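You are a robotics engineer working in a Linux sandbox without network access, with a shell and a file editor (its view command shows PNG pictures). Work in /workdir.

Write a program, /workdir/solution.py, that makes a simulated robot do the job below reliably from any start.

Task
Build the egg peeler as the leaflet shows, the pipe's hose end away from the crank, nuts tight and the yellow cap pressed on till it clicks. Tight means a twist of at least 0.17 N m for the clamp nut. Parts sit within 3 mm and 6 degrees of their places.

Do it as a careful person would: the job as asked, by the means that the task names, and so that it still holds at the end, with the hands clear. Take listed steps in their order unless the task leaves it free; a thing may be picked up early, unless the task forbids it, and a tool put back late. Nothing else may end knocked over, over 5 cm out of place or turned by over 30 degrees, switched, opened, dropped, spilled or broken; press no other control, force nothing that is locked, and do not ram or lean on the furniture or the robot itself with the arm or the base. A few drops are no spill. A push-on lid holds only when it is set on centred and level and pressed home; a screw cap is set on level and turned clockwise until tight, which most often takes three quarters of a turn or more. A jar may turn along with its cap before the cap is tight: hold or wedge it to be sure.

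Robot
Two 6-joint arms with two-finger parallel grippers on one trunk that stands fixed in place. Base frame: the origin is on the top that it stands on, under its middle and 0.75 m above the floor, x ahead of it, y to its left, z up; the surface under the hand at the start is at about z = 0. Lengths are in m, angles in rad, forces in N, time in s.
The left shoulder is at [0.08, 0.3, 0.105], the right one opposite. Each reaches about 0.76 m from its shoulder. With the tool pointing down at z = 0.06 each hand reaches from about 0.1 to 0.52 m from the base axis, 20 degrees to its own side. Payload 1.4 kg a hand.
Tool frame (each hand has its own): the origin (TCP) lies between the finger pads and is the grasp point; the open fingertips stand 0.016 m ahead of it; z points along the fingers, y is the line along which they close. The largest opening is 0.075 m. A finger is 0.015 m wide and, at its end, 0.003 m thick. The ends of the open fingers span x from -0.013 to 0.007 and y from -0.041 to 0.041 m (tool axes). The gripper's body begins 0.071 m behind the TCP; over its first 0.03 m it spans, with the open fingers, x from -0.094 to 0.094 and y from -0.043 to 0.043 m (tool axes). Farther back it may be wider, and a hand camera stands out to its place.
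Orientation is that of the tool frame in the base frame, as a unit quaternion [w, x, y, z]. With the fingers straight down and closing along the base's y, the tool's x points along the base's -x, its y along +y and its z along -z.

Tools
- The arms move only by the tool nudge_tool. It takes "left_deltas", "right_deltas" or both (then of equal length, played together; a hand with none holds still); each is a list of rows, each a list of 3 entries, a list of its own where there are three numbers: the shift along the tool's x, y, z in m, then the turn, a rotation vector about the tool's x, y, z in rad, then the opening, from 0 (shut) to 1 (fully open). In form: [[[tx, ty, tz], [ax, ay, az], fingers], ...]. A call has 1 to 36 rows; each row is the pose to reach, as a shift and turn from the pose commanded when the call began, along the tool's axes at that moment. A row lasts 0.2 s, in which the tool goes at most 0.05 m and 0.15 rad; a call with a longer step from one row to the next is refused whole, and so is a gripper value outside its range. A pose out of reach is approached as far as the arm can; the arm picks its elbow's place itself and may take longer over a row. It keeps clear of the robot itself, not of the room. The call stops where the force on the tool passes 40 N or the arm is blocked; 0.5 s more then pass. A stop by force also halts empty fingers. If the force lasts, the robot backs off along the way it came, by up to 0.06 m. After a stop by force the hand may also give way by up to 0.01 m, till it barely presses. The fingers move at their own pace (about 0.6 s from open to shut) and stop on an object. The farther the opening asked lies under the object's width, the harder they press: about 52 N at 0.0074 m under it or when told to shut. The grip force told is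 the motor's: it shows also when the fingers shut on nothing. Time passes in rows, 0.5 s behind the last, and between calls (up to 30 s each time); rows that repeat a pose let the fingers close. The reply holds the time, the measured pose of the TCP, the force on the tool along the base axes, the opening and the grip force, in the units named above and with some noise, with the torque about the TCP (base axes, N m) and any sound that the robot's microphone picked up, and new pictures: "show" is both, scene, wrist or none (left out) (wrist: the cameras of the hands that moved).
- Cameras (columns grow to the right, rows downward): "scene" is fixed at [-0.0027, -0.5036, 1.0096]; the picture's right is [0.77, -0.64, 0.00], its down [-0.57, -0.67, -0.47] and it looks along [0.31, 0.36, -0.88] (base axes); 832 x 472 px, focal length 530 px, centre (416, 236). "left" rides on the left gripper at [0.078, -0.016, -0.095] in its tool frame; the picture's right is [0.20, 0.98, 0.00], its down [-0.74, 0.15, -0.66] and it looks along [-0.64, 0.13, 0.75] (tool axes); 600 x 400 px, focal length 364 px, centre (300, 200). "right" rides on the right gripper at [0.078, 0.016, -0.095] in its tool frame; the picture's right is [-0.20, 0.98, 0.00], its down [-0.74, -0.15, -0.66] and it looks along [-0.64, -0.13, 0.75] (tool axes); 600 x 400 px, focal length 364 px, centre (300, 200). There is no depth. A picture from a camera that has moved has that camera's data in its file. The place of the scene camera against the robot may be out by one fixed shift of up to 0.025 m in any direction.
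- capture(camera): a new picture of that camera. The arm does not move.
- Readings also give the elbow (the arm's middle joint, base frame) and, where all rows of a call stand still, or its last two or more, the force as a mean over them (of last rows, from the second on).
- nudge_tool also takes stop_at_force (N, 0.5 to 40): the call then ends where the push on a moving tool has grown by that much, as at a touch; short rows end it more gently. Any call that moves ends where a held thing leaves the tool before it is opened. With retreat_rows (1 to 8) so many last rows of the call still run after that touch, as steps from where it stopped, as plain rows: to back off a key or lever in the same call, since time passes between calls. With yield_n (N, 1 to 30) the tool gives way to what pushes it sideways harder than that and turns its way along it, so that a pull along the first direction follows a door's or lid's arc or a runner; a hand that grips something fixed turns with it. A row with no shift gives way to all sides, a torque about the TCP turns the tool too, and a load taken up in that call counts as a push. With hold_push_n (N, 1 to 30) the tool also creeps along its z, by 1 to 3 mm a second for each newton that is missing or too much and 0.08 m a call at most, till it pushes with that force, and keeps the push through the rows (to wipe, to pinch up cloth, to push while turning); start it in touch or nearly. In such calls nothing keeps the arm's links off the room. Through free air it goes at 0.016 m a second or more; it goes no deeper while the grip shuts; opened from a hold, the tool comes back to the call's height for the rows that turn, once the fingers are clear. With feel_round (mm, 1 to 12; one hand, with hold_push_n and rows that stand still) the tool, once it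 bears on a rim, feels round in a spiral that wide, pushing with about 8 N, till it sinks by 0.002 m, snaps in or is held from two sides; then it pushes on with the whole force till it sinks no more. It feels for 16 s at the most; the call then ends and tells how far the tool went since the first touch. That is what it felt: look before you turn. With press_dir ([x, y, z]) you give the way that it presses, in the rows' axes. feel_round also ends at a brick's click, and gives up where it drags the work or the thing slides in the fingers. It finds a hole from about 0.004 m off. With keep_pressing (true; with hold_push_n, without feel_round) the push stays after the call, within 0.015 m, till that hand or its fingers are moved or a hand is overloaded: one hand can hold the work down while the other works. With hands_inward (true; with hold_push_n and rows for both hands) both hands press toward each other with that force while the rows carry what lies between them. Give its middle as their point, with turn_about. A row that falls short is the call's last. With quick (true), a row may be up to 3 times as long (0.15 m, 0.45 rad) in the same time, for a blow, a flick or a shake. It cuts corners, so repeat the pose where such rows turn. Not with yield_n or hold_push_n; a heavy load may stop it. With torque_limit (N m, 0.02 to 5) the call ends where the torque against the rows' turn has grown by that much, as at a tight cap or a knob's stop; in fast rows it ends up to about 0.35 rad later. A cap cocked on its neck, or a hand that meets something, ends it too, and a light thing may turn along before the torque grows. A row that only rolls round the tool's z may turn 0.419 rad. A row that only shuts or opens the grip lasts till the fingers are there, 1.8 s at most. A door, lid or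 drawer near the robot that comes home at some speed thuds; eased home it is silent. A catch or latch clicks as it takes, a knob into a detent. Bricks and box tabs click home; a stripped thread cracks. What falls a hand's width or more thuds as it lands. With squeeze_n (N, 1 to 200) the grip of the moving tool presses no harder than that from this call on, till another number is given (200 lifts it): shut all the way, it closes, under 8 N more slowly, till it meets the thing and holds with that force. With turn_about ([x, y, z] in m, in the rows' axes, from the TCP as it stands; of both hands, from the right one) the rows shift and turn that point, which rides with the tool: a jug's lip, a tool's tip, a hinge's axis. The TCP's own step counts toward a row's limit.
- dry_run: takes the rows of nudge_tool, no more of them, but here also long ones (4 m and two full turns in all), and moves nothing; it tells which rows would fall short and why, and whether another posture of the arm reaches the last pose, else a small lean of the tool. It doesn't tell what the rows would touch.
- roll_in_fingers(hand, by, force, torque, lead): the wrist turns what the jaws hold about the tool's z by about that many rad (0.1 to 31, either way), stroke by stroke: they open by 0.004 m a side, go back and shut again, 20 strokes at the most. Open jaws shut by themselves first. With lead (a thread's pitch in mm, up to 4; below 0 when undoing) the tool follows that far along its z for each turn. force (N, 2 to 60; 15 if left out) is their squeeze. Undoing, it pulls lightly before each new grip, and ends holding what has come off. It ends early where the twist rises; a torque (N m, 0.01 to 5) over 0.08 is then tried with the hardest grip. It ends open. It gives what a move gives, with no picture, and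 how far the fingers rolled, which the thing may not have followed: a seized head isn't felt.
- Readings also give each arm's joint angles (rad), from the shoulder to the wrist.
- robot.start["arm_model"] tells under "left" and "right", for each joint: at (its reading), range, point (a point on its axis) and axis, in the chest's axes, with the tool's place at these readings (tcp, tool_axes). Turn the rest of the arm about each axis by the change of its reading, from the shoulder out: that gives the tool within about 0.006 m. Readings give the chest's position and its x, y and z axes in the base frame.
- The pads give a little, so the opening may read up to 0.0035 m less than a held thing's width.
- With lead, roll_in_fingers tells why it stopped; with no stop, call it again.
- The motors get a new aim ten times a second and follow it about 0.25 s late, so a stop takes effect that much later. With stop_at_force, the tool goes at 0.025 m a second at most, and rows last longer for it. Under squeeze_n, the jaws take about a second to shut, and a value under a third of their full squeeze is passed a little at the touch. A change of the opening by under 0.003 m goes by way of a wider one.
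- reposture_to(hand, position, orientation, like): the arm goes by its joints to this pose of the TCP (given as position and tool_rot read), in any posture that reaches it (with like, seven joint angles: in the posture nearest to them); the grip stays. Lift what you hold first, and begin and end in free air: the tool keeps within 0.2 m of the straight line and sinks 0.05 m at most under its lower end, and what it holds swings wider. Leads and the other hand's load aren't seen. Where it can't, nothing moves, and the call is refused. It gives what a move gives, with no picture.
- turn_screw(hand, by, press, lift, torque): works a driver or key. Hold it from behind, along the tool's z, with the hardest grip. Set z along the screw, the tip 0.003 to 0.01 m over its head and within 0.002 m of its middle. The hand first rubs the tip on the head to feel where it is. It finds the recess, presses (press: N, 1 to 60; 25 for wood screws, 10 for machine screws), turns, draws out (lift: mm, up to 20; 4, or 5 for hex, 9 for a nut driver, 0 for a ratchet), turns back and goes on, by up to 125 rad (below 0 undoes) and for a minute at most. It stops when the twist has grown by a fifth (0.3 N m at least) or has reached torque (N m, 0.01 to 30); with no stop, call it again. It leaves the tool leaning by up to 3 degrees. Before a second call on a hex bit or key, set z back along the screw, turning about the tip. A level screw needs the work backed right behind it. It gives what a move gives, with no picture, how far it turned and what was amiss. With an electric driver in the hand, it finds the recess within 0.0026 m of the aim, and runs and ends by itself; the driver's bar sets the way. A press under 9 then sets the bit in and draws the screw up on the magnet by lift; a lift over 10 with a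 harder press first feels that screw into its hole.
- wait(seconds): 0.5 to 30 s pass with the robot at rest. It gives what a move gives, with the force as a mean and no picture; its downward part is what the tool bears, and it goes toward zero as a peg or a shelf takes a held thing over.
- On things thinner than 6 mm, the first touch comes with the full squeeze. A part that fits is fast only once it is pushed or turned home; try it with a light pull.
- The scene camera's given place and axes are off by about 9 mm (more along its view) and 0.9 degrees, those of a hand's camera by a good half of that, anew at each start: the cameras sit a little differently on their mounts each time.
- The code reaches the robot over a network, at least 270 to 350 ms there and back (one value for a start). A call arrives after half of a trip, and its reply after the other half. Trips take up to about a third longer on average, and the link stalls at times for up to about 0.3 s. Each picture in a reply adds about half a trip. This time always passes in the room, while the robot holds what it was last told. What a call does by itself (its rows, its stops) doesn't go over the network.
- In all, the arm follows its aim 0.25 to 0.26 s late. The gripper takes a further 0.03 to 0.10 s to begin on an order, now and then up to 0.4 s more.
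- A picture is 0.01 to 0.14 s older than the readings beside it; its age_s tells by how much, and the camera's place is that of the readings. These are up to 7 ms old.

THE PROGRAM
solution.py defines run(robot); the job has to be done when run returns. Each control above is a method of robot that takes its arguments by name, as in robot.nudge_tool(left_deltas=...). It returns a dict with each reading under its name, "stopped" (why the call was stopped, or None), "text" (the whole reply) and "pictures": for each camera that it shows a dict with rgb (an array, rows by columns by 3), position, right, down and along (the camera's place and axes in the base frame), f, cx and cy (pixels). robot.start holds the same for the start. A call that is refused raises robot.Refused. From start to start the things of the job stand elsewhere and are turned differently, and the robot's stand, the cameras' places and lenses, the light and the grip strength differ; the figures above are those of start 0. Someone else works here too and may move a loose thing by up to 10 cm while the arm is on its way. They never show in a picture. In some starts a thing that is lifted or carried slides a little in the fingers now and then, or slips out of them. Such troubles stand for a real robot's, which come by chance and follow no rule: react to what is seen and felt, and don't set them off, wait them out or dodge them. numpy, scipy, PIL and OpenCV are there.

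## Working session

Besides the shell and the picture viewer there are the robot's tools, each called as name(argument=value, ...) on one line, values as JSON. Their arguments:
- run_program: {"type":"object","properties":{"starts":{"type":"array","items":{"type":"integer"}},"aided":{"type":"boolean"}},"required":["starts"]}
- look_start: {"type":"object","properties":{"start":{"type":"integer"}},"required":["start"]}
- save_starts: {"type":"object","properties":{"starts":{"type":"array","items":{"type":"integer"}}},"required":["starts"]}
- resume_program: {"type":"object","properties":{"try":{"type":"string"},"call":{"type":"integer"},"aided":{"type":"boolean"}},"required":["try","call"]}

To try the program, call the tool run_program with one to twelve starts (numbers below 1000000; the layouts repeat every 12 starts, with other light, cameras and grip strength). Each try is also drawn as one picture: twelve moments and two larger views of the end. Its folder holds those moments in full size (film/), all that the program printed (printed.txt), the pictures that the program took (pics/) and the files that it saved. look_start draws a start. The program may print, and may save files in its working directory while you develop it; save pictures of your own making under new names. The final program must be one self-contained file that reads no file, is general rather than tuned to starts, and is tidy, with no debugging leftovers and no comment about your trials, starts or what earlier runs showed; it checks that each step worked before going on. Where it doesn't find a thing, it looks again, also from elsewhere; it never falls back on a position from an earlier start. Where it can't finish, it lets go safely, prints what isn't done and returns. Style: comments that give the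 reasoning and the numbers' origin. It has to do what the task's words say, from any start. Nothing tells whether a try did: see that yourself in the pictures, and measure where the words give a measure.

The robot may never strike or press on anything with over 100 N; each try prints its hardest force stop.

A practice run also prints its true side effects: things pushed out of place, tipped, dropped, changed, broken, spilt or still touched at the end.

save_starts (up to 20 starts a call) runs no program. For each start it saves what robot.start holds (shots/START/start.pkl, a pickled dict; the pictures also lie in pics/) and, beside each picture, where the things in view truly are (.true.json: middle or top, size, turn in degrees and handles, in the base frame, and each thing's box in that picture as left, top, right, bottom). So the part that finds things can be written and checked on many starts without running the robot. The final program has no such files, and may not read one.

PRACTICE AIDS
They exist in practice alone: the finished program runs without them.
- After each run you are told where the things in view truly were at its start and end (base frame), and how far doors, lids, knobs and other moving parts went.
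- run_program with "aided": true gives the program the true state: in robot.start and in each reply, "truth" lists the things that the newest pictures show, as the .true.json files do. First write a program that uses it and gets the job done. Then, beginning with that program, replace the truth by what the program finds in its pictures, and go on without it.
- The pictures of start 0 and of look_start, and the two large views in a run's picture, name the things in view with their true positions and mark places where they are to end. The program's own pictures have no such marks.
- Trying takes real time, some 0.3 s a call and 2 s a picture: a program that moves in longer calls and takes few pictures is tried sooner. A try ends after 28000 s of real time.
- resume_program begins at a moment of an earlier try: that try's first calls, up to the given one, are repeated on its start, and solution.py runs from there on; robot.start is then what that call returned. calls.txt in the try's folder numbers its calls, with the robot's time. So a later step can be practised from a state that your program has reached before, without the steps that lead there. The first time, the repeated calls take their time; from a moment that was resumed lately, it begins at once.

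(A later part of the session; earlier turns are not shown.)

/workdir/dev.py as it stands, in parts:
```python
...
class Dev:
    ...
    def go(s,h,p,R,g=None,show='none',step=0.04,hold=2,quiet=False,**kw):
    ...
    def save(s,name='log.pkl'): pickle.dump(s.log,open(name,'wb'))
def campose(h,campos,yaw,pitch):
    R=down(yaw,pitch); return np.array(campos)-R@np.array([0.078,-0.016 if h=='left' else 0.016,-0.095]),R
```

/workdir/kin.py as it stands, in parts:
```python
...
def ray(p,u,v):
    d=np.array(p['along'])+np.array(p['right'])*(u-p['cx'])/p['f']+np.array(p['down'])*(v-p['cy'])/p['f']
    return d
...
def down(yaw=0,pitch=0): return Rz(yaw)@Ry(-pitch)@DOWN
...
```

```bash
cd /workdir; ls runs/003_start0/pics; cat > mont.py <<'EOF'
import sys,cv2,numpy as np
def mont(files,out,cols=2,scale=1.0,flip=False):
    ims=[]
    for f in files:
        im=cv2.imread(f) if isinstance(f,str) else f
        if flip: im=im[::-1,::-1].copy()
        if scale!=1: im=cv2.resize(im,None,fx=scale,fy=scale,interpolation=cv2.INTER_CUBIC if scale>1 else cv2.INTER_AREA)
        if isinstance(f,str): cv2.putText(im,f.split('/')[-1],(3,12),0,0.45,(0,255,255),1)
        ims.append(im)
    h=max(i.shape[0] for i in ims); w=max(i.shape[1] for i in ims)
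    rows=(len(ims)+cols-1)//cols
    M=np.zeros((rows*h,cols*w,3),np.uint8)
    for k,im in enumerate(ims): M[k//cols*h:k//cols*h+im.shape[0],k%cols*w:k%cols*w+im.shape[1]]=im
    cv2.imwrite(out,M)
if __name__=='__main__':
    mont(sys.argv[5:],sys.argv[1],int(sys.argv[2]),float(sys.argv[3]),int(sys.argv[4]))
EOF
python3 mont.py v/a.png 2 1.5 1 $(ls runs/003_start0/pics/*.png | grep -v 000_)
```

```text
000_left.json
000_left.png
000_right.json
000_right.png
000_scene.json
000_scene.png
003_right.json
003_right.png
006_left.json
006_left.png
008_left.json
008_left.png
```

View /workdir/v/a.png

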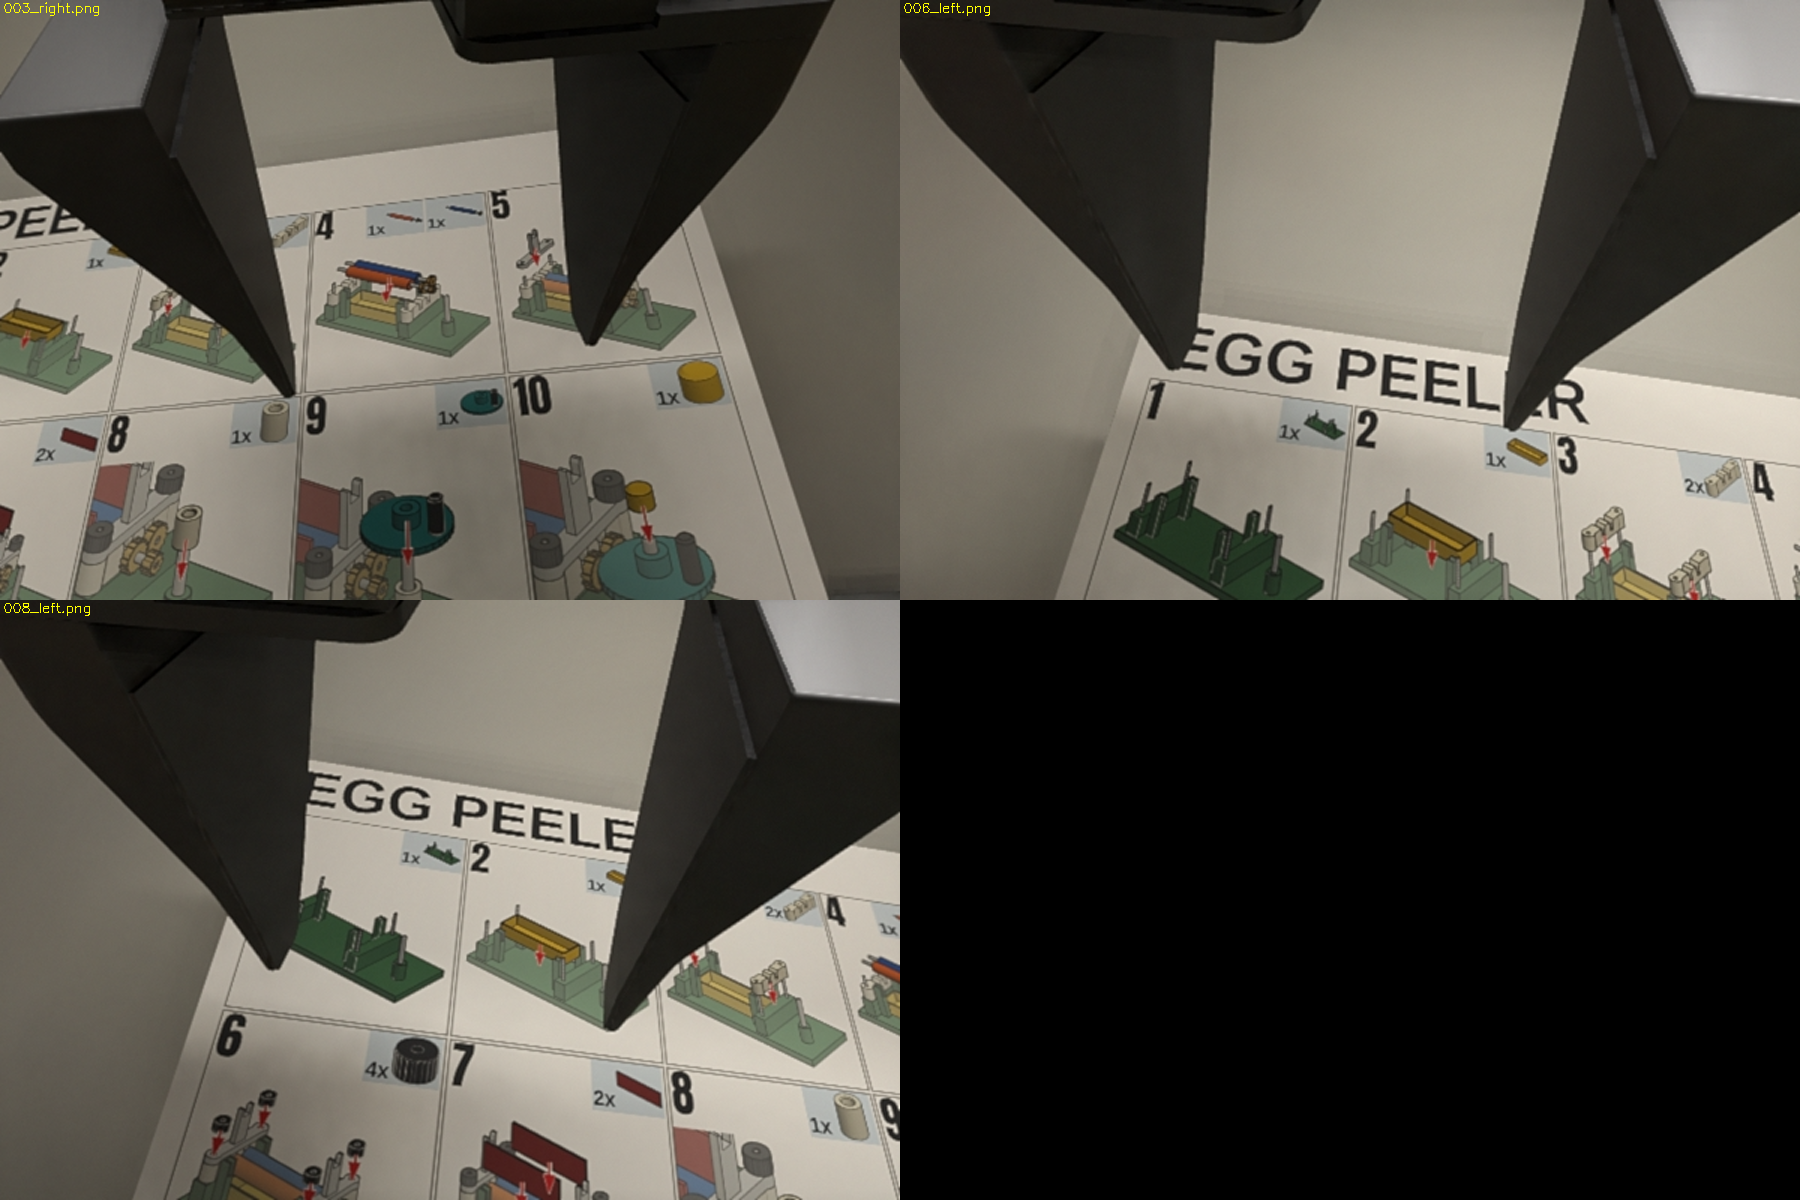

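```bash
cd /workdir; cat >> kin.py <<'EOF'
import json
def cam(f):
    p=json.load(open(f.replace('.png','.json'))); return {k:(np.array(v) if isinstance(v,list) else v) for k,v in p.items()}
def tri(obs):
    A=np.zeros((3,3));b=np.zeros(3)
    for p,u,v in obs:
        d=ray(p,u,v); d/=np.linalg.norm(d); M=np.eye(3)-np.outer(d,d); A+=M; b+=M@np.array(p['position'])
    return np.linalg.solve(A,b)
def proj(p,X):
    d=np.asarray(X)-p['position']; z=d@p['along']
    return np.stack([p['cx']+p['f']*(d@p['right'])/z,p['cy']+p['f']*(d@p['down'])/z],-1)
EOF
python3 -c "
from kin import *
a=cam('runs/003_start0/pics/006_left.png');b=cam('runs/003_start0/pics/008_left.png');c=cam('runs/003_start0/pics/003_right.png')
f=lambda x,y:(600-x/1.5,400-y/1.5)
print(tri([(a,*f(1366-900,430)),(b,*f(480,858-600))]))
print(tri([(a,*f(1790-900,478)),(b,*f(835,910-600)),(c,*f(325,225))]))
print(tri([(b,*f(683,1093-600)),(c,*f(118,435))]))
print(tri([(b,*f(850,1112-600)),(c,*f(274,422))]))
"

```

```text
[0.67097703 0.16343233 0.22444409]
[0.66348203 0.00266098 0.2345764 ]
[0.62906733 0.08319904 0.1647443 ]
[0.62685242 0.02221788 0.16392762]
```

```bash
cd /workdir; cat > solution.py <<'EOF'
import sys; sys.path.insert(0,'/workdir')
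from dev import *
def run(robot):
    D=Dev(robot)
    D.go('right',[0.40,-0.27,0.24],down(0,0.7))
    D.go('left',[0.40,0.29,0.24],down(0,0.7))
    for h,ys in (('right',(-0.14,-0.07,0.0)),('left',(0.14,0.07))):
        sg=1 if h=='right' else -1
        D.go(h,[0.52,-0.15*sg,0.22],down(0,0.8))
        for y in ys:
            for zp in (0.19,0.12,0.05):
                x=0.585+zp*0.364-0.16*0.94; z=zp+0.16*0.34
                D.go(h,*campose(h,[x,y,z],0.2*sg,0.85),show='wrist')
        D.go(h,[0.52,-0.1*sg,0.22],down(0,0.8))
        D.go(h,[0.40,-0.27*sg,0.28],down(0,0.7))
    D.save()
EOF
```

```text
(no output)
```

run_program(starts=[1], aided=true)

```text
start 1: the program ran to its end; ended at 35 s after 17 calls; force stops 1, the hardest at 40 N; side effects: none; picture: runs/004_start1/film.png
truly, at the start (base frame, m): peeler frame middle [0.33, -0.005, 0.053], turned -90.0 degrees; shell pan middle [0.162, 0.427, 0.018], turned 47.0 degrees; bearing block middle [0.171, 0.212, 0.018], turned -123.0 degrees; bearing block middle [0.449, 0.077, 0.013], turned 178.0 degrees; drive roller middle [0.353, 0.309, 0.026], turned -88.0 degrees; idle roller middle [0.408, 0.322, 0.026], turned -88.0 degrees; spray pipe middle [0.465, 0.318, 0.028], turned -88.0 degrees; bearing clamp middle [0.352, -0.307, 0.04], turned 117.0 degrees; side guard middle [0.435, -0.27, 0.031], turned -90.0 degrees; bearing clamp middle [0.09, -0.423, 0.032], turned 176.0 degrees; side guard middle [0.49, -0.27, 0.031], turned -90.0 degrees; spacer middle [0.25, -0.245, 0.021], turned 12.0 degrees; crank wheel middle [0.413, -0.432, 0.028], turned 55.0 degrees; clamp nut middle [0.09, 0.031, 0.007], turned 93.0 degrees; clamp nut middle [0.211, 0.006, 0.007], turned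 -21.0 degrees; spindle cap middle [0.148, -0.379, 0.008], turned 147.0 degrees
truly, at the end (base frame, m): peeler frame middle [0.33, -0.005, 0.053], turned -90.0 degrees; shell pan middle [0.162, 0.427, 0.018], turned 47.0 degrees; bearing block middle [0.171, 0.212, 0.018], turned -123.0 degrees; bearing block middle [0.449, 0.077, 0.013], turned 178.0 degrees; drive roller middle [0.353, 0.309, 0.026], turned -88.0 degrees; idle roller middle [0.408, 0.322, 0.026], turned -88.0 degrees; spray pipe middle [0.465, 0.318, 0.028], turned -88.0 degrees; bearing clamp middle [0.352, -0.307, 0.04], turned 117.0 degrees; side guard middle [0.435, -0.27, 0.031], turned -90.0 degrees; bearing clamp middle [0.09, -0.423, 0.032], turned 176.0 degrees; side guard middle [0.49, -0.27, 0.031], turned -90.0 degrees; spacer middle [0.25, -0.245, 0.021], turned 12.0 degrees; crank wheel middle [0.413, -0.432, 0.028], turned 55.0 degrees; clamp nut middle [0.442, -0.083, 0.007], turned 15.0 degrees; clamp nut middle [0.15, -0.233, 0.007], turned -126.0 degrees; spindle cap middle [0.148, -0.379, 0.008], turned 147.0 degrees
imit at 40 N (the readings are from after the stop); the commanded pose is now the measured one []
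t: 14.2
left_position: [0.4005, 0.2903, 0.2399]
left_tool_rot: [0.342, 0.002, 0.94, -0.001]
left_contact_force: [0.1, -0.4, 0.7]
left_wrist_torque: [0.01, 0.01, 0.01]
left_finger_gap: 0.075
left_gripper_force: 0.0
left_joint angles: [0.035, -0.141, 0.0, 1.604, 0.981, 1.59, 0.023]
left_elbow: [0.0446, 0.3033, 0.3656]
right_position: [0.5866, -0.0607, 0.1222]
right_tool_rot: [0.411, -0.093, 0.906, 0.039]
right_contact_force: [0.6, -0.1, -1.8]
right_wrist_torque: [0.02, -0.01, -0.02]
right_finger_gap: 0.0751
right_gripper_force: 0.0
right_joint angles: [0.473, 0.644, 0.0, 1.173, 0.492, 1.778, 0.178]
right_elbow: [0.2174, -0.2205, 0.315]
right joints allow a turn about the tool's z of: [1.92, -2.269]
chest position: [0.0, 0.0001, 0.1049]
chest axes: [[1.0, 0.0, 0.0], [0.0, 1.0, 0.0], [0.0, 0.0, 1.0]]
stops so far: 1, the hardest at 40 N
stopped in row 3 (right hand): the force on the tool passed its limit at 40 N (the readings are from after the stop); the commanded pose is now the measured one
UNREACHABLE right [0.6273 0.0087 0.2403] 2 4 [0.5132 0.8781 0.5454 0.8872 1.8054 0.2067]
UNREACHABLE right [0.6019 0.0087 0.1703] 3 3 [ 0.5739  1.2426 -0.137   1.2083  1.848   0.2505]
go right [0.5764 0.0087 0.1003] err [-1.2  0.5  1. ] [ 0.07 -0.35  0.15] F [-2.1, -1.4, -0.6] gap 0.0751  []
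go right [ 0.52 -0.1   0.22] err [-0.7  1.7 -3.7] [-0.09  0.3   0.21] F [2.4, 1.0, 0.6] gap 0.0751  []
go right [ 0.4  -0.27  0.28] err [ 0.4  1.2 -0.6] [-0.2   0.12 -0.44] F [0.0, 0.4, 0.1] gap 0.0751  []
go left [0.52 0.15 0.22] err [-1.2 -1.  -0.2] [-0.02  0.19 -0.26] F [0.1, 0.6, -0.7] gap 0.075  []
UNREACHABLE left [0.6273 0.1313 0.2403] 3 3 [0.3065 0.8303 0.4037 1.0579 1.6507 0.0703]
go left [0.6019 0.1313 0.1703] err [-1.3 -1.9  1.8] [-0.27 -0.18 -0.24] F [-1.6, 0.4, -0.5] gap 0.075  []
go left [0.5764 0.1313 0.1003] err [ 5.4 -1.7 18.5] [-0.63 -2.72 -0.3 ] F [0.6, -0.5, 1.2] gap 0.075  []
UNREACHABLE left [0.6273 0.0613 0.2403] 4 5 [0.4181 1.0714 0.0205 1.2096 1.734  0.1451]
go left [0.6019 0.0613 0.1703] err [-0.8 -0.4  3.7] [-0.41 -0.47 -0.55] F [-1.1, 0.8, -1.3] gap 0.075  []
go left [0.5764 0.0613 0.1003] err [ 4.4 -2.1 16.2] [-1.01 -2.32 -0.49] F [1.3, -0.6, 1.3] gap 0.075  []
go left [0.52 0.1  0.22] err [ 0.3  0.  -3.4] [ 0.33  0.3  -0.48] F [-3.5, 2.7, -2.2] gap 0.075  []
go left [0.4  0.27 0.28] err [ 1.4 -0.5 -0.6] [ 0.16  0.12 -0.43] F [-0.2, 0.7, 0.6] gap 0.075  []
```

```bash
cd /workdir; head -12 runs/004_start1/printed.txt | cut -c1-250; python3 mont.py v/a.png 3 1.1 1 $(ls runs/004_start1/pics/*.png | grep -v 000_)
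```

```text
go right [ 0.4  -0.27  0.24] err [ 1.   0.  -1.5] [0.07 0.23 0.15] F [0.9, -0.9, 0.8] gap 0.0751  []
go left [0.4  0.29 0.24] err [0.6 0.  0.2] [-0.03  0.12 -0.25] F [0.5, 0.4, 1.0] gap 0.075  []
go right [ 0.52 -0.15  0.22] err [-1.  -0.9  0.6] [0.17 0.3  0.19] F [-0.1, -1.4, -0.4] gap 0.0751  []
UNREACHABLE right [ 0.6273 -0.1313  0.2403] 3 3 [0.3062 0.8374 0.3891 1.0656 1.6504 0.07  ]
go right [ 0.6019 -0.1313  0.1703] err [-2.1 -0.   0.6] [-0.06 -0.21 -0.16] F [-0.4, -0.5, -1.0] gap 0.0751  []
go right [ 0.5764 -0.1313  0.1003] err [2.  0.9 4.9] [ 0.14 -1.07 -0.11] F [0.9, 0.1, 1.4] gap 0.0751  []
UNREACHABLE right [ 0.6273 -0.0613  0.2403] 4 5 [0.4178 1.0535 0.0569 1.1915 1.7338 0.1448]
go right [ 0.6019 -0.0613  0.1703] err [-0.4  0.3  2.5] [ 0.12 -0.35  0.05] F [-1.2, -1.1, -0.2] gap 0.0751  []
go right [ 0.5764 -0.0613  0.1003] err [10.2  0.6 21.9] [-0.31 -0.13  0.11] F [0.6, -0.1, -1.8] gap 0.0751 stopped in row 3 (right hand): the force on the tool passed its limit at 40 N (the readings are from after the stop); the commanded pose is now
t: 14.2
left_position: [0.4005, 0.2903, 0.2399]
left_tool_rot: [0.342, 0.002, 0.94, -0.001]
```

View /workdir/v/a.png

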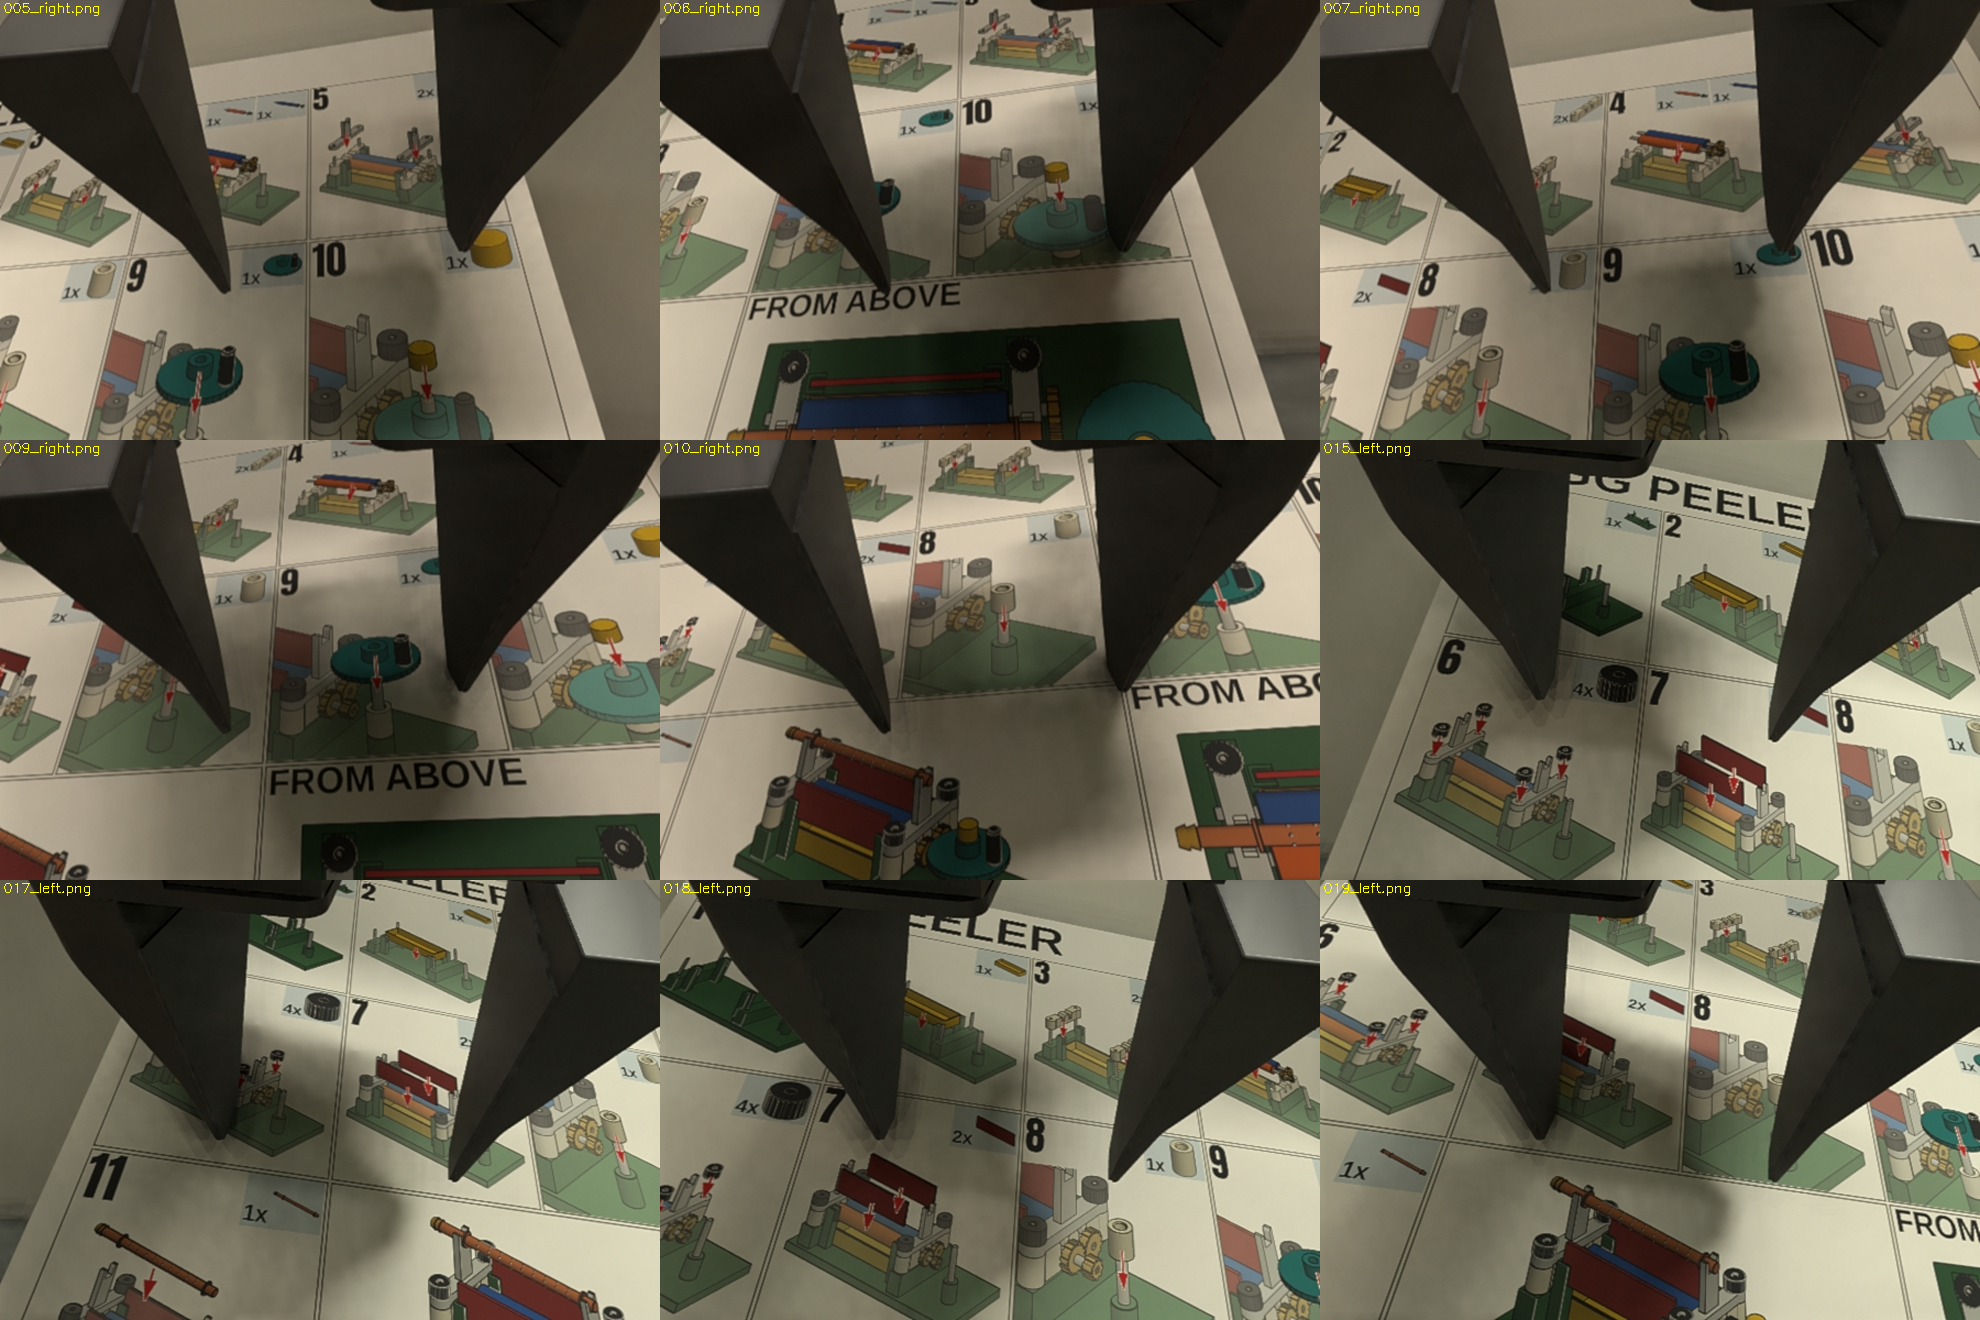

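```bash
cd /workdir; cat >> dev.py <<'EOF'
def lookpose(h,X,yaw,pitch,dist,up=0.25):
    """tool pose that shows X at dist, `up` rad above the picture's centre"""
    R=down(yaw,pitch); sg=-1 if h=='left' else 1
    al=np.array([-0.64,-0.13*sg,0.75]); dn=np.array([-0.74,-0.15*sg,-0.66])
    d=R@(al*np.cos(up)-dn*np.sin(up))
    return campose(h,np.array(X)-d*dist,yaw,pitch)
def az(h,X): return np.arctan2(X[1]-(0.3 if h=='left' else -0.3),X[0]-0.06)
def tryviews(D,h,views,zmin=0.15):
    for X,yaw,pitch,dist in views:
        p,R=lookpose(h,X,yaw,pitch,dist)
        if p[2]<zmin: print('low',p); continue
        if D.go(h,p,R,show='wrist',quiet=True) is None:
            a=az(h,p); D.go(h,[0.06+0.3*np.cos(a),(0.3 if h=='left' else -0.3)+0.3*np.sin(a),0.2],down(a,0.5),quiet=True)
            D.go(h,p,R,show='wrist',quiet=True)
EOF
cat > solution.py <<'EOF'
import sys; sys.path.insert(0,'/workdir')
from dev import *
def run(robot):
    D=Dev(robot)
    D.go('right',[0.36,-0.27,0.22],down(0,0.5))
    D.go('left',[0.36,0.29,0.22],down(0,0.5))
    for h in ('right','left'):
        sg=1 if h=='right' else -1
        D.go(h,[0.45,-0.15*sg,0.2],down(0,0.6))
        for y in (-0.14*sg,-0.03*sg): D.go(h,*lookpose(h,[0.58,y,0.05],0.1*sg,0.45,0.2),show='wrist')
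        V=[]
        for y in ((-0.11,-0.05) if h=='right' else (0.11,)):
            X=[0.33,y,0.04]
            for yaw,pitch,dist in ((0,0.5,0.27),(0.6*sg,0.3,0.24),(1.57*sg,0.2,0.25),(2.3*sg,0.0,0.23),(0.6*sg,0.0,0.22),(-0.8*sg,0.0,0.23),(0,0.0,0.22)):
                V.append((X,yaw,pitch,dist))
        tryviews(D,h,V,0.135)
        D.go(h,[0.36,-0.27*sg,0.22],down(0,0.5))
    D.save()
EOF
```

```text
(no output)
```

run_program(starts=[1])

```text
start 1: the program ran to its end; ended at 79 s after 29 calls; force stops 0; side effects: none; picture: runs/005_start1/film.png
truly, at the start (base frame, m): peeler frame middle [0.33, -0.005, 0.053], turned -90.0 degrees; shell pan middle [0.162, 0.427, 0.018], turned 47.0 degrees; bearing block middle [0.171, 0.212, 0.018], turned -123.0 degrees; bearing block middle [0.449, 0.077, 0.013], turned 178.0 degrees; drive roller middle [0.353, 0.309, 0.026], turned -88.0 degrees; idle roller middle [0.408, 0.322, 0.026], turned -88.0 degrees; spray pipe middle [0.465, 0.318, 0.028], turned -88.0 degrees; bearing clamp middle [0.352, -0.307, 0.04], turned 117.0 degrees; side guard middle [0.435, -0.27, 0.031], turned -90.0 degrees; bearing clamp middle [0.09, -0.423, 0.032], turned 176.0 degrees; side guard middle [0.49, -0.27, 0.031], turned -90.0 degrees; spacer middle [0.25, -0.245, 0.021], turned 12.0 degrees; crank wheel middle [0.413, -0.432, 0.028], turned 55.0 degrees; clamp nut middle [0.09, 0.031, 0.007], turned 93.0 degrees; clamp nut middle [0.211, 0.006, 0.007], turned -21.0 degrees; spindle cap middle [0.148, -0.379, 0.008], turned 147.0 degrees
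truly, at the end (base frame, m): peeler frame middle [0.33, -0.005, 0.053], turned -90.0 degrees; shell pan middle [0.162, 0.427, 0.018], turned 47.0 degrees; bearing block middle [0.171, 0.212, 0.018], turned -123.0 degrees; bearing block middle [0.449, 0.077, 0.013], turned 178.0 degrees; drive roller middle [0.353, 0.309, 0.026], turned -88.0 degrees; idle roller middle [0.408, 0.322, 0.026], turned -88.0 degrees; spray pipe middle [0.465, 0.318, 0.028], turned -88.0 degrees; bearing clamp middle [0.352, -0.307, 0.04], turned 117.0 degrees; side guard middle [0.435, -0.27, 0.031], turned -90.0 degrees; bearing clamp middle [0.09, -0.423, 0.032], turned 176.0 degrees; side guard middle [0.49, -0.27, 0.031], turned -90.0 degrees; spacer middle [0.25, -0.245, 0.021], turned 12.0 degrees; crank wheel middle [0.413, -0.432, 0.028], turned 55.0 degrees; clamp nut middle [0.442, -0.083, 0.007], turned 15.0 degrees; clamp nut middle [0.15, -0.233, 0.007], turned -126.0 degrees; spindle cap middle [0.148, -0.379, 0.008], turned 147.0 degrees
go right [ 0.36 -0.27  0.22] err [ 0.5 -0.2  0.3] [ 0.14  0.16 -0.08] F [0.7, -0.9, 0.8] gap 0.0751  []
go left [0.36 0.29 0.22] err [-0.1  0.   0.8] [-0.03 -0.06 -0.36] F [0.3, 0.4, 0.9] gap 0.075  []
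go right [ 0.45 -0.15  0.2 ] err [-2.1 -0.7 -0.7] [0.08 0.41 0.14] F [0.0, -1.3, -0.4] gap 0.0751  []
go right [ 0.5355 -0.1427  0.1206] err [-0.9  0.6  1.7] [-0.02 -0.15  0.03] F [-0.4, -0.5, -1.0] gap 0.0751  []
UNREACHABLE right [ 0.5355 -0.0327  0.1206] 3 3 [0.5375 0.9747 0.4438 1.3085 1.7561 0.3983]
go right [ 0.36 -0.27  0.22] err [ 0.5 -0.9 -0.9] [-0.05  0.27 -0.25] F [0.4, 0.7, -0.5] gap 0.0751  []
go left [0.45 0.15 0.2 ] err [-1.5  1.  -0.2] [ 0.14  0.08 -0.08] F [-0.9, -0.4, 0.1] gap 0.075  []
go left [0.5355 0.1427 0.1206] err [ 1.1 -2.1 -0.2] [ 0.03 -0.37 -0.14] F [-1.1, 1.0, -0.3] gap 0.075  []
UNREACHABLE left [0.5355 0.0327 0.1206] 3 3 [0.5378 0.976  0.4412 1.3097 1.7562 0.3987]
go left [0.36 0.27 0.22] err [ 0.1 -0.3 -1.3] [0.22 0.41 0.06] F [-0.2, -0.4, 0.4] gap 0.075  []
```

```bash
cd /workdir; F=$(ls runs/005_start1/pics/*.png | grep -v 000_); echo $F | wc -w; python3 mont.py v/a.png 3 1.1 1 $(echo $F | cut -d' ' -f1-12); python3 mont.py v/b.png 3 1.1 1 $(echo $F | cut -d' ' -f13-24)
```

```text
23
```

View /workdir/v/a.png

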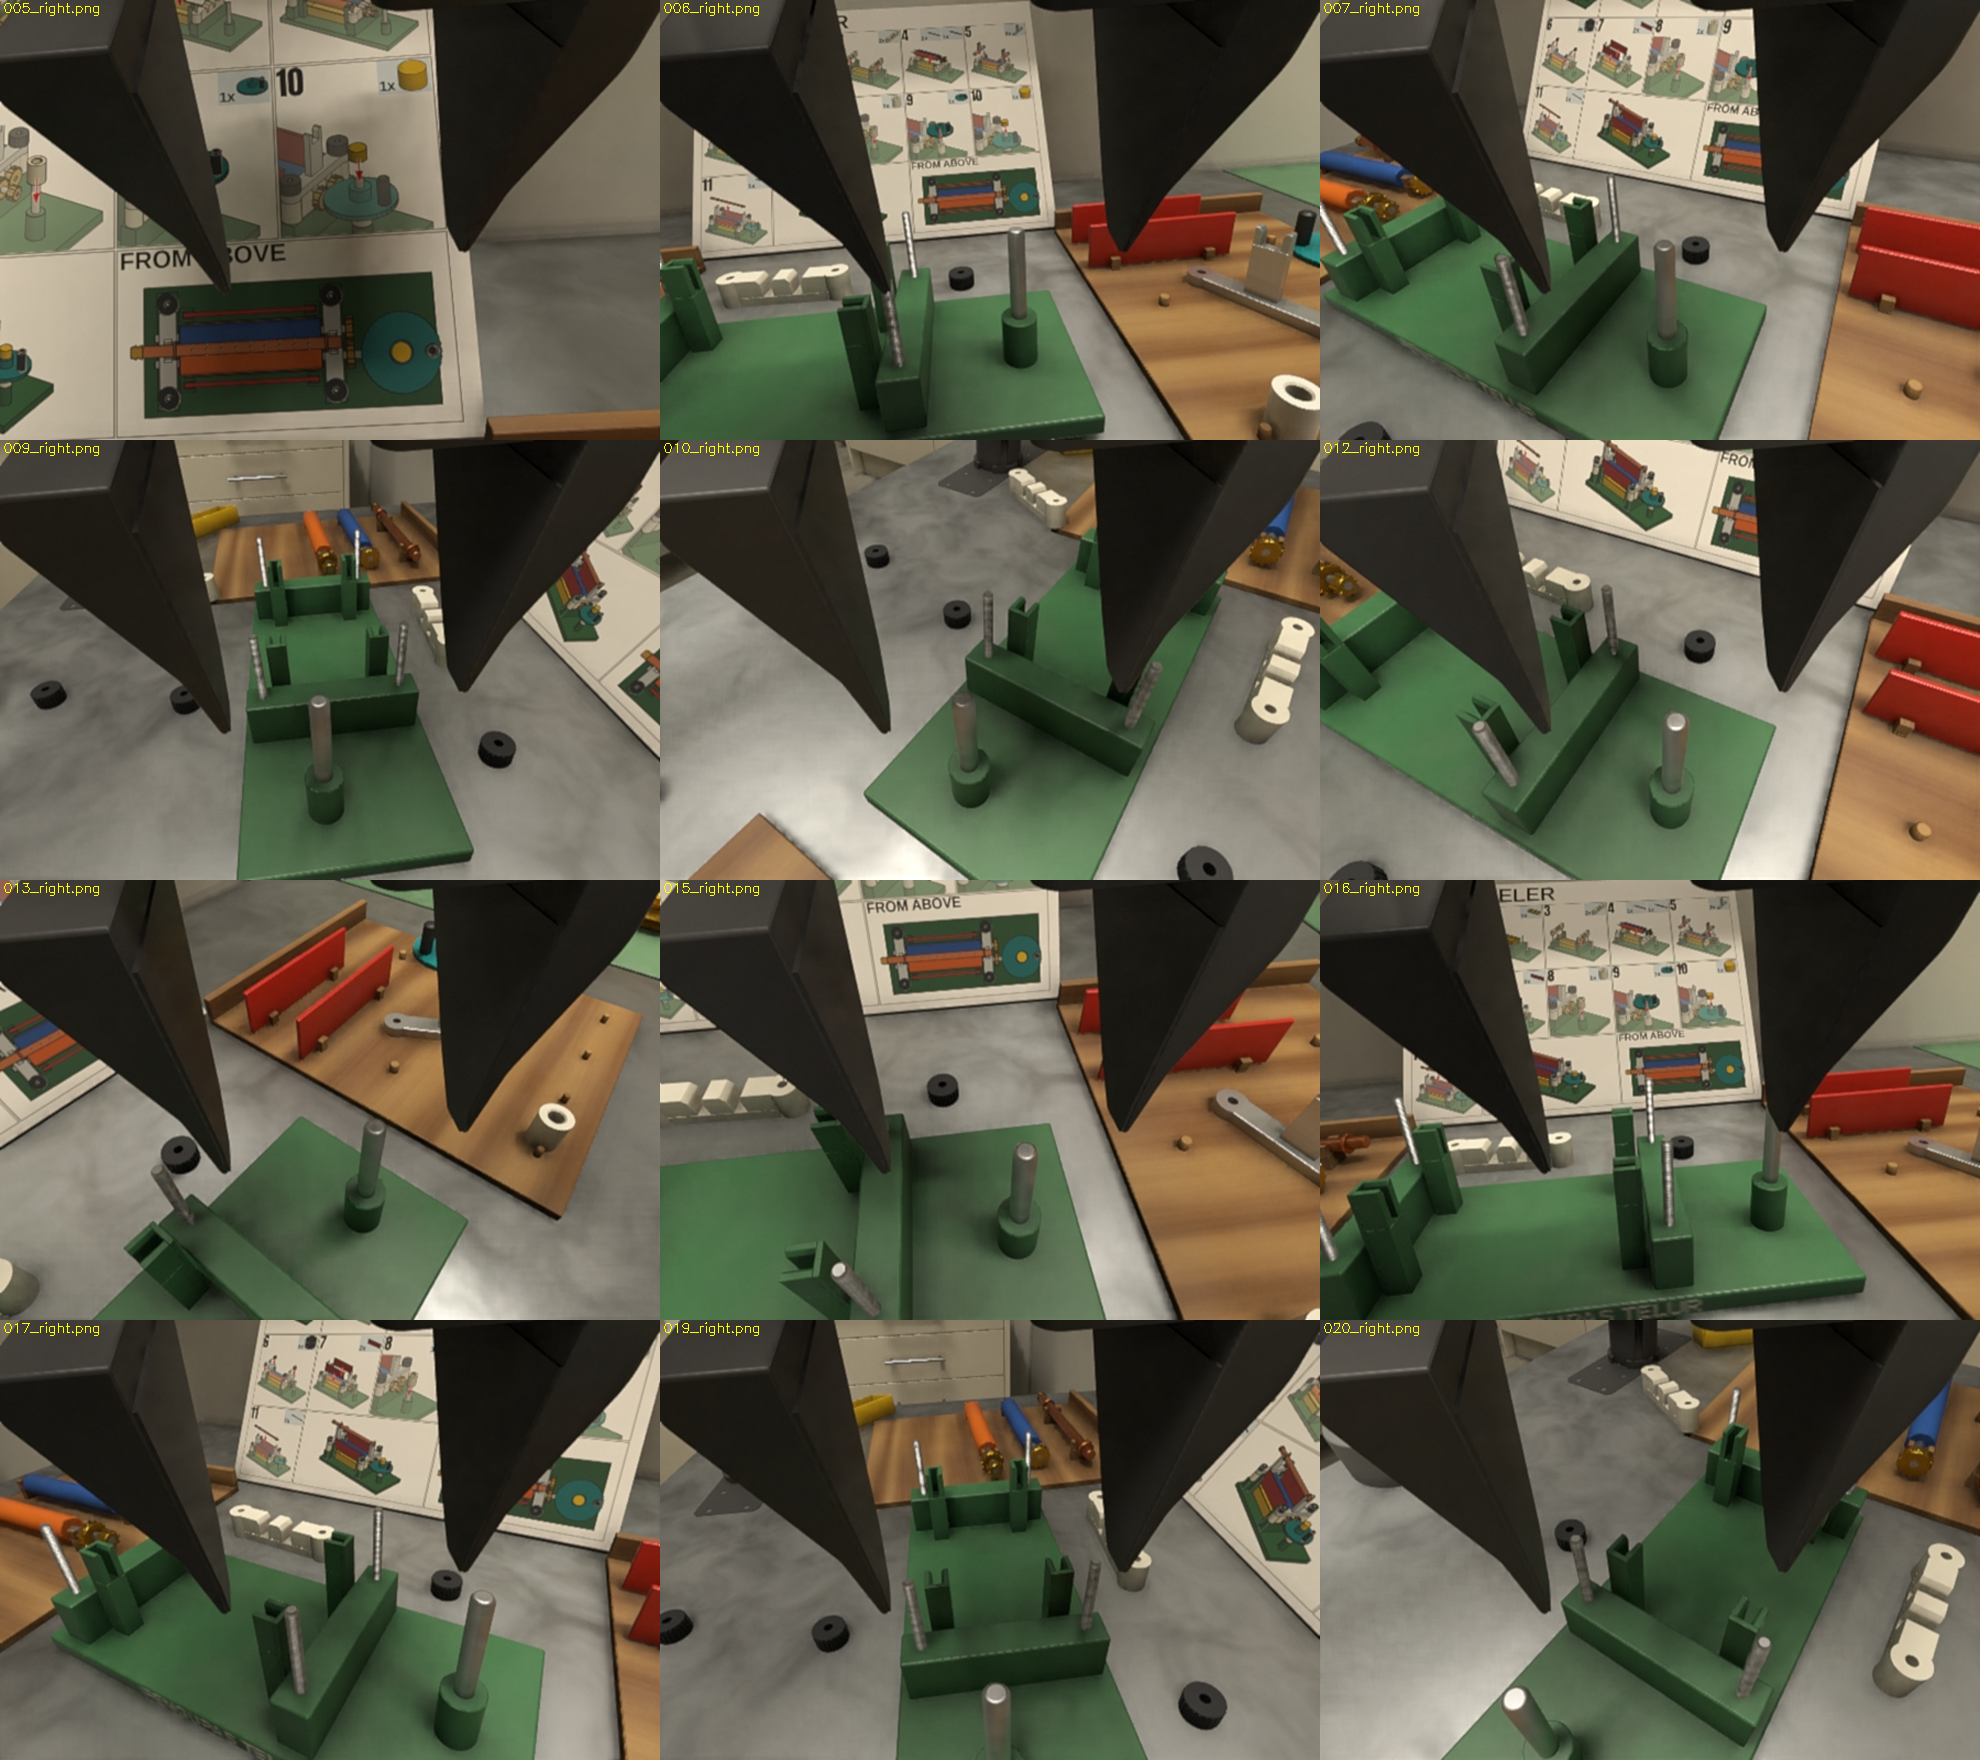

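```bash
cd /workdir; python3 -c "
import cv2,numpy as np
from mont import mont
def crop(f,x0,y0,x1,y1,s):
    im=cv2.imread(f)[::-1,::-1][y0:y1,x0:x1]; im=np.clip(255*(im/255.)**0.6,0,255).astype(np.uint8); return cv2.resize(im,None,fx=s,fy=s,interpolation=cv2.INTER_LANCZOS4)
a=crop('runs/005_start1/pics/005_right.png',105,235,425,395,5)
b=crop('runs/004_start1/pics/010_right.png',55,250,335,400,3.4)
c=crop('runs/003_start0/pics/003_right.png',200,160,335,245,4.8)
M=np.zeros((800+510,1600,3),np.uint8); M[:800]=a; M[800:,:b.shape[1]]=b; M[800:800+c.shape[0],952:952+c.shape[1]]=c
cv2.imwrite('v/a.png',M)
"
```

```text
(no output)
```

View /workdir/v/a.png

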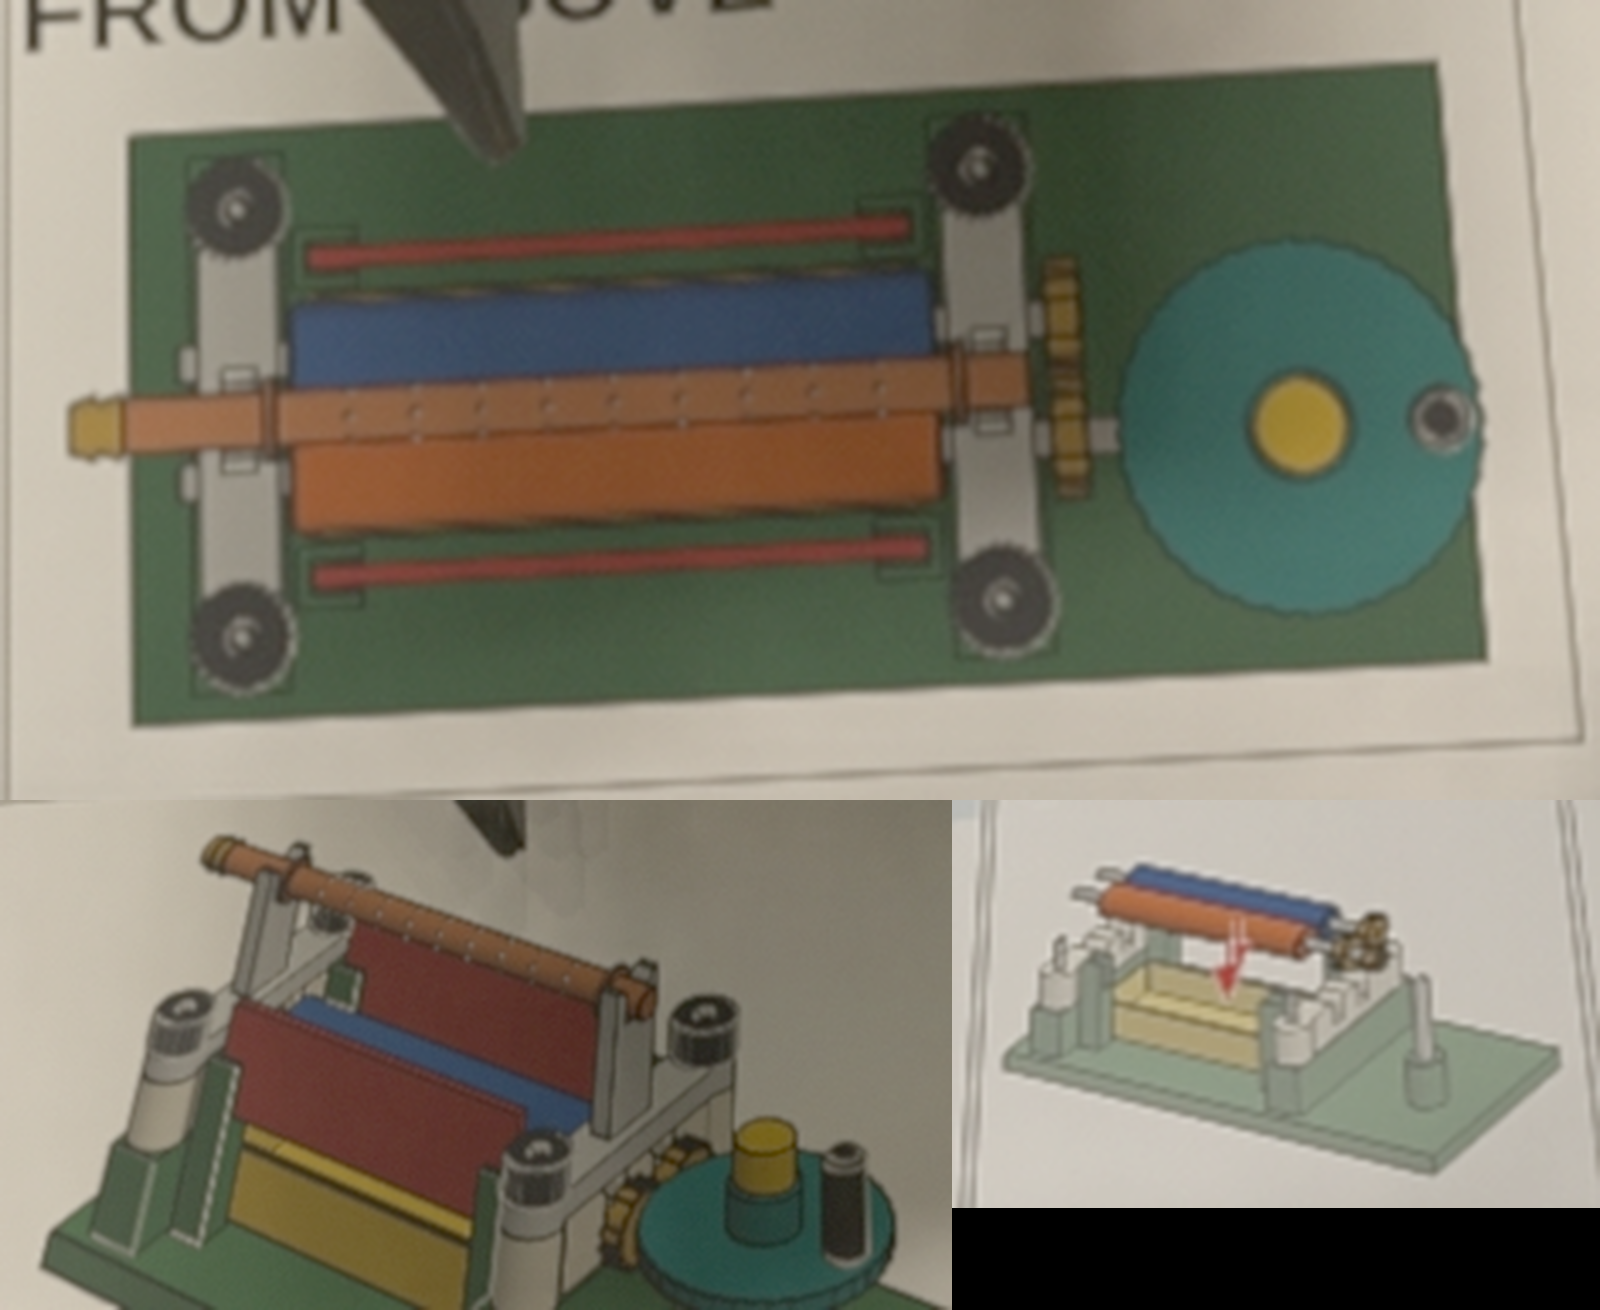

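```bash
cd /workdir; python3 -c "
import cv2,numpy as np
H=cv2.getPerspectiveTransform(np.float32([(131,135),(1437,61),(1487,660),(133,727)]),np.float32([(-150,65),(150,65),(150,-65),(-150,-65)]))
P=dict(n1=(238,208),n2=(242,638),n3=(979,167),n4=(1004,601),cap=(1301,425),handle=(1441,420),g1a=(307,260),g1b=(910,225),g2a=(314,578),g2b=(928,546),bl=(293,308),br=(930,272),ol=(296,532),orr=(942,497),gear1=(1045,258),gear1b=(1076,258),gear2=(1057,496),pipeL=(68,430),pipeb=(122,428),pipeR=(1028,378),col1=(269,420),col2=(958,383),sh1=(180,365),sh2=(181,484),pier=(186,155),pier2=(283,150),pier3=(190,697),post=(302,230),post2=(357,227),post3=(304,285),fork=(222,368),fork2=(257,472),wl=(1120,425),wt=(1300,236),clamp=(198,300),clamp2=(277,298))
for k,v in P.items(): print(k,np.round(cv2.perspectiveTransform(np.float32([[v]]),H)[0,0],1),end='; ')
"
cat > solution.py <<'EOF'
import sys; sys.path.insert(0,'/workdir')
from dev import *
def run(robot):
    D=Dev(robot)
    D.go('right',[0.36,-0.29,0.17],down(0,0.3))
    D.go('left',[0.36,0.29,0.17],down(0,0.3))
    T={'right':[[0.352,-0.307,0.03],[0.413,-0.432,0.02],[0.25,-0.245,0.02],[0.435,-0.27,0.03],[0.148,-0.379,0.01],[0.211,0.006,0.007]],
       'left':[[0.38,0.23,0.03],[0.38,0.39,0.03],[0.465,0.24,0.03],[0.465,0.40,0.03],[0.162,0.427,0.02],[0.171,0.212,0.018]]}
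    for h in T:
        for X in T[h]:
            a=az(h,X); r=np.hypot(X[0]-0.06,abs(X[1])-0.3)
            d=0.19 if X is T['right'][0] else 0.165
            V=[(X,a+y,p,d) for y,p in (((0,0.0),(1.2,-0.0),(-1.2,0.0),(0,0.25),(1.9,-0.2)) if r<0.39 else ((0,0.1),(1.2,0.0),(-1.2,0.0),(0,0.3)))]
            tryviews(D,h,V,0.085)
            p,R=D.cmd[h]; D.go(h,[0.06+0.25*np.cos(a),(0.3 if h=='left' else -0.3)+0.25*np.sin(a),0.15],down(a,0.1),quiet=True)
        D.go(h,[0.3,0.3 if h=='left' else -0.3,0.15],down(0,0.1))
    D.save()
EOF
```

```text
n1 [-125.2   47.1]; n2 [-125.3  -47.2]; n3 [44.9 47.1]; n4 [ 45.1 -47.5]; cap [113.3 -13.2]; handle [144.3 -13.7]; g1a [-109.5   34.6]; g1b [28.5 35. ]; g2a [-108.9  -35.1]; g2b [ 28.9 -35. ]; bl [-112.8   24.1]; br [32.5 24.4]; ol [-112.8  -25. ]; orr [ 32.6 -24.7]; gear1 [58.6 26.1]; gear1b [65.6 25.7]; gear2 [ 58.2 -25.8]; pipeL [-164.7   -0.2]; pipeb [-152.3   -0.4]; pipeR [53.2  0. ]; col1 [-118.6   -0.3]; col2 [37.5 -0.2]; sh1 [-138.9   12.8]; sh2 [-138.9  -13.3]; pier [-137.2   59.8]; pier2 [-114.7   59.6]; pier3 [-137.1  -59.2]; post [-110.5   41.4]; post2 [-97.8  41.4]; post3 [-110.2   29.1]; fork [-129.3   11.7]; fork2 [-121.5  -11.6]; wl [ 73.1 -11.2]; wt [116.2  27.9]; clamp [-134.7   27. ]; clamp2 [-116.5   26.5]; 
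```

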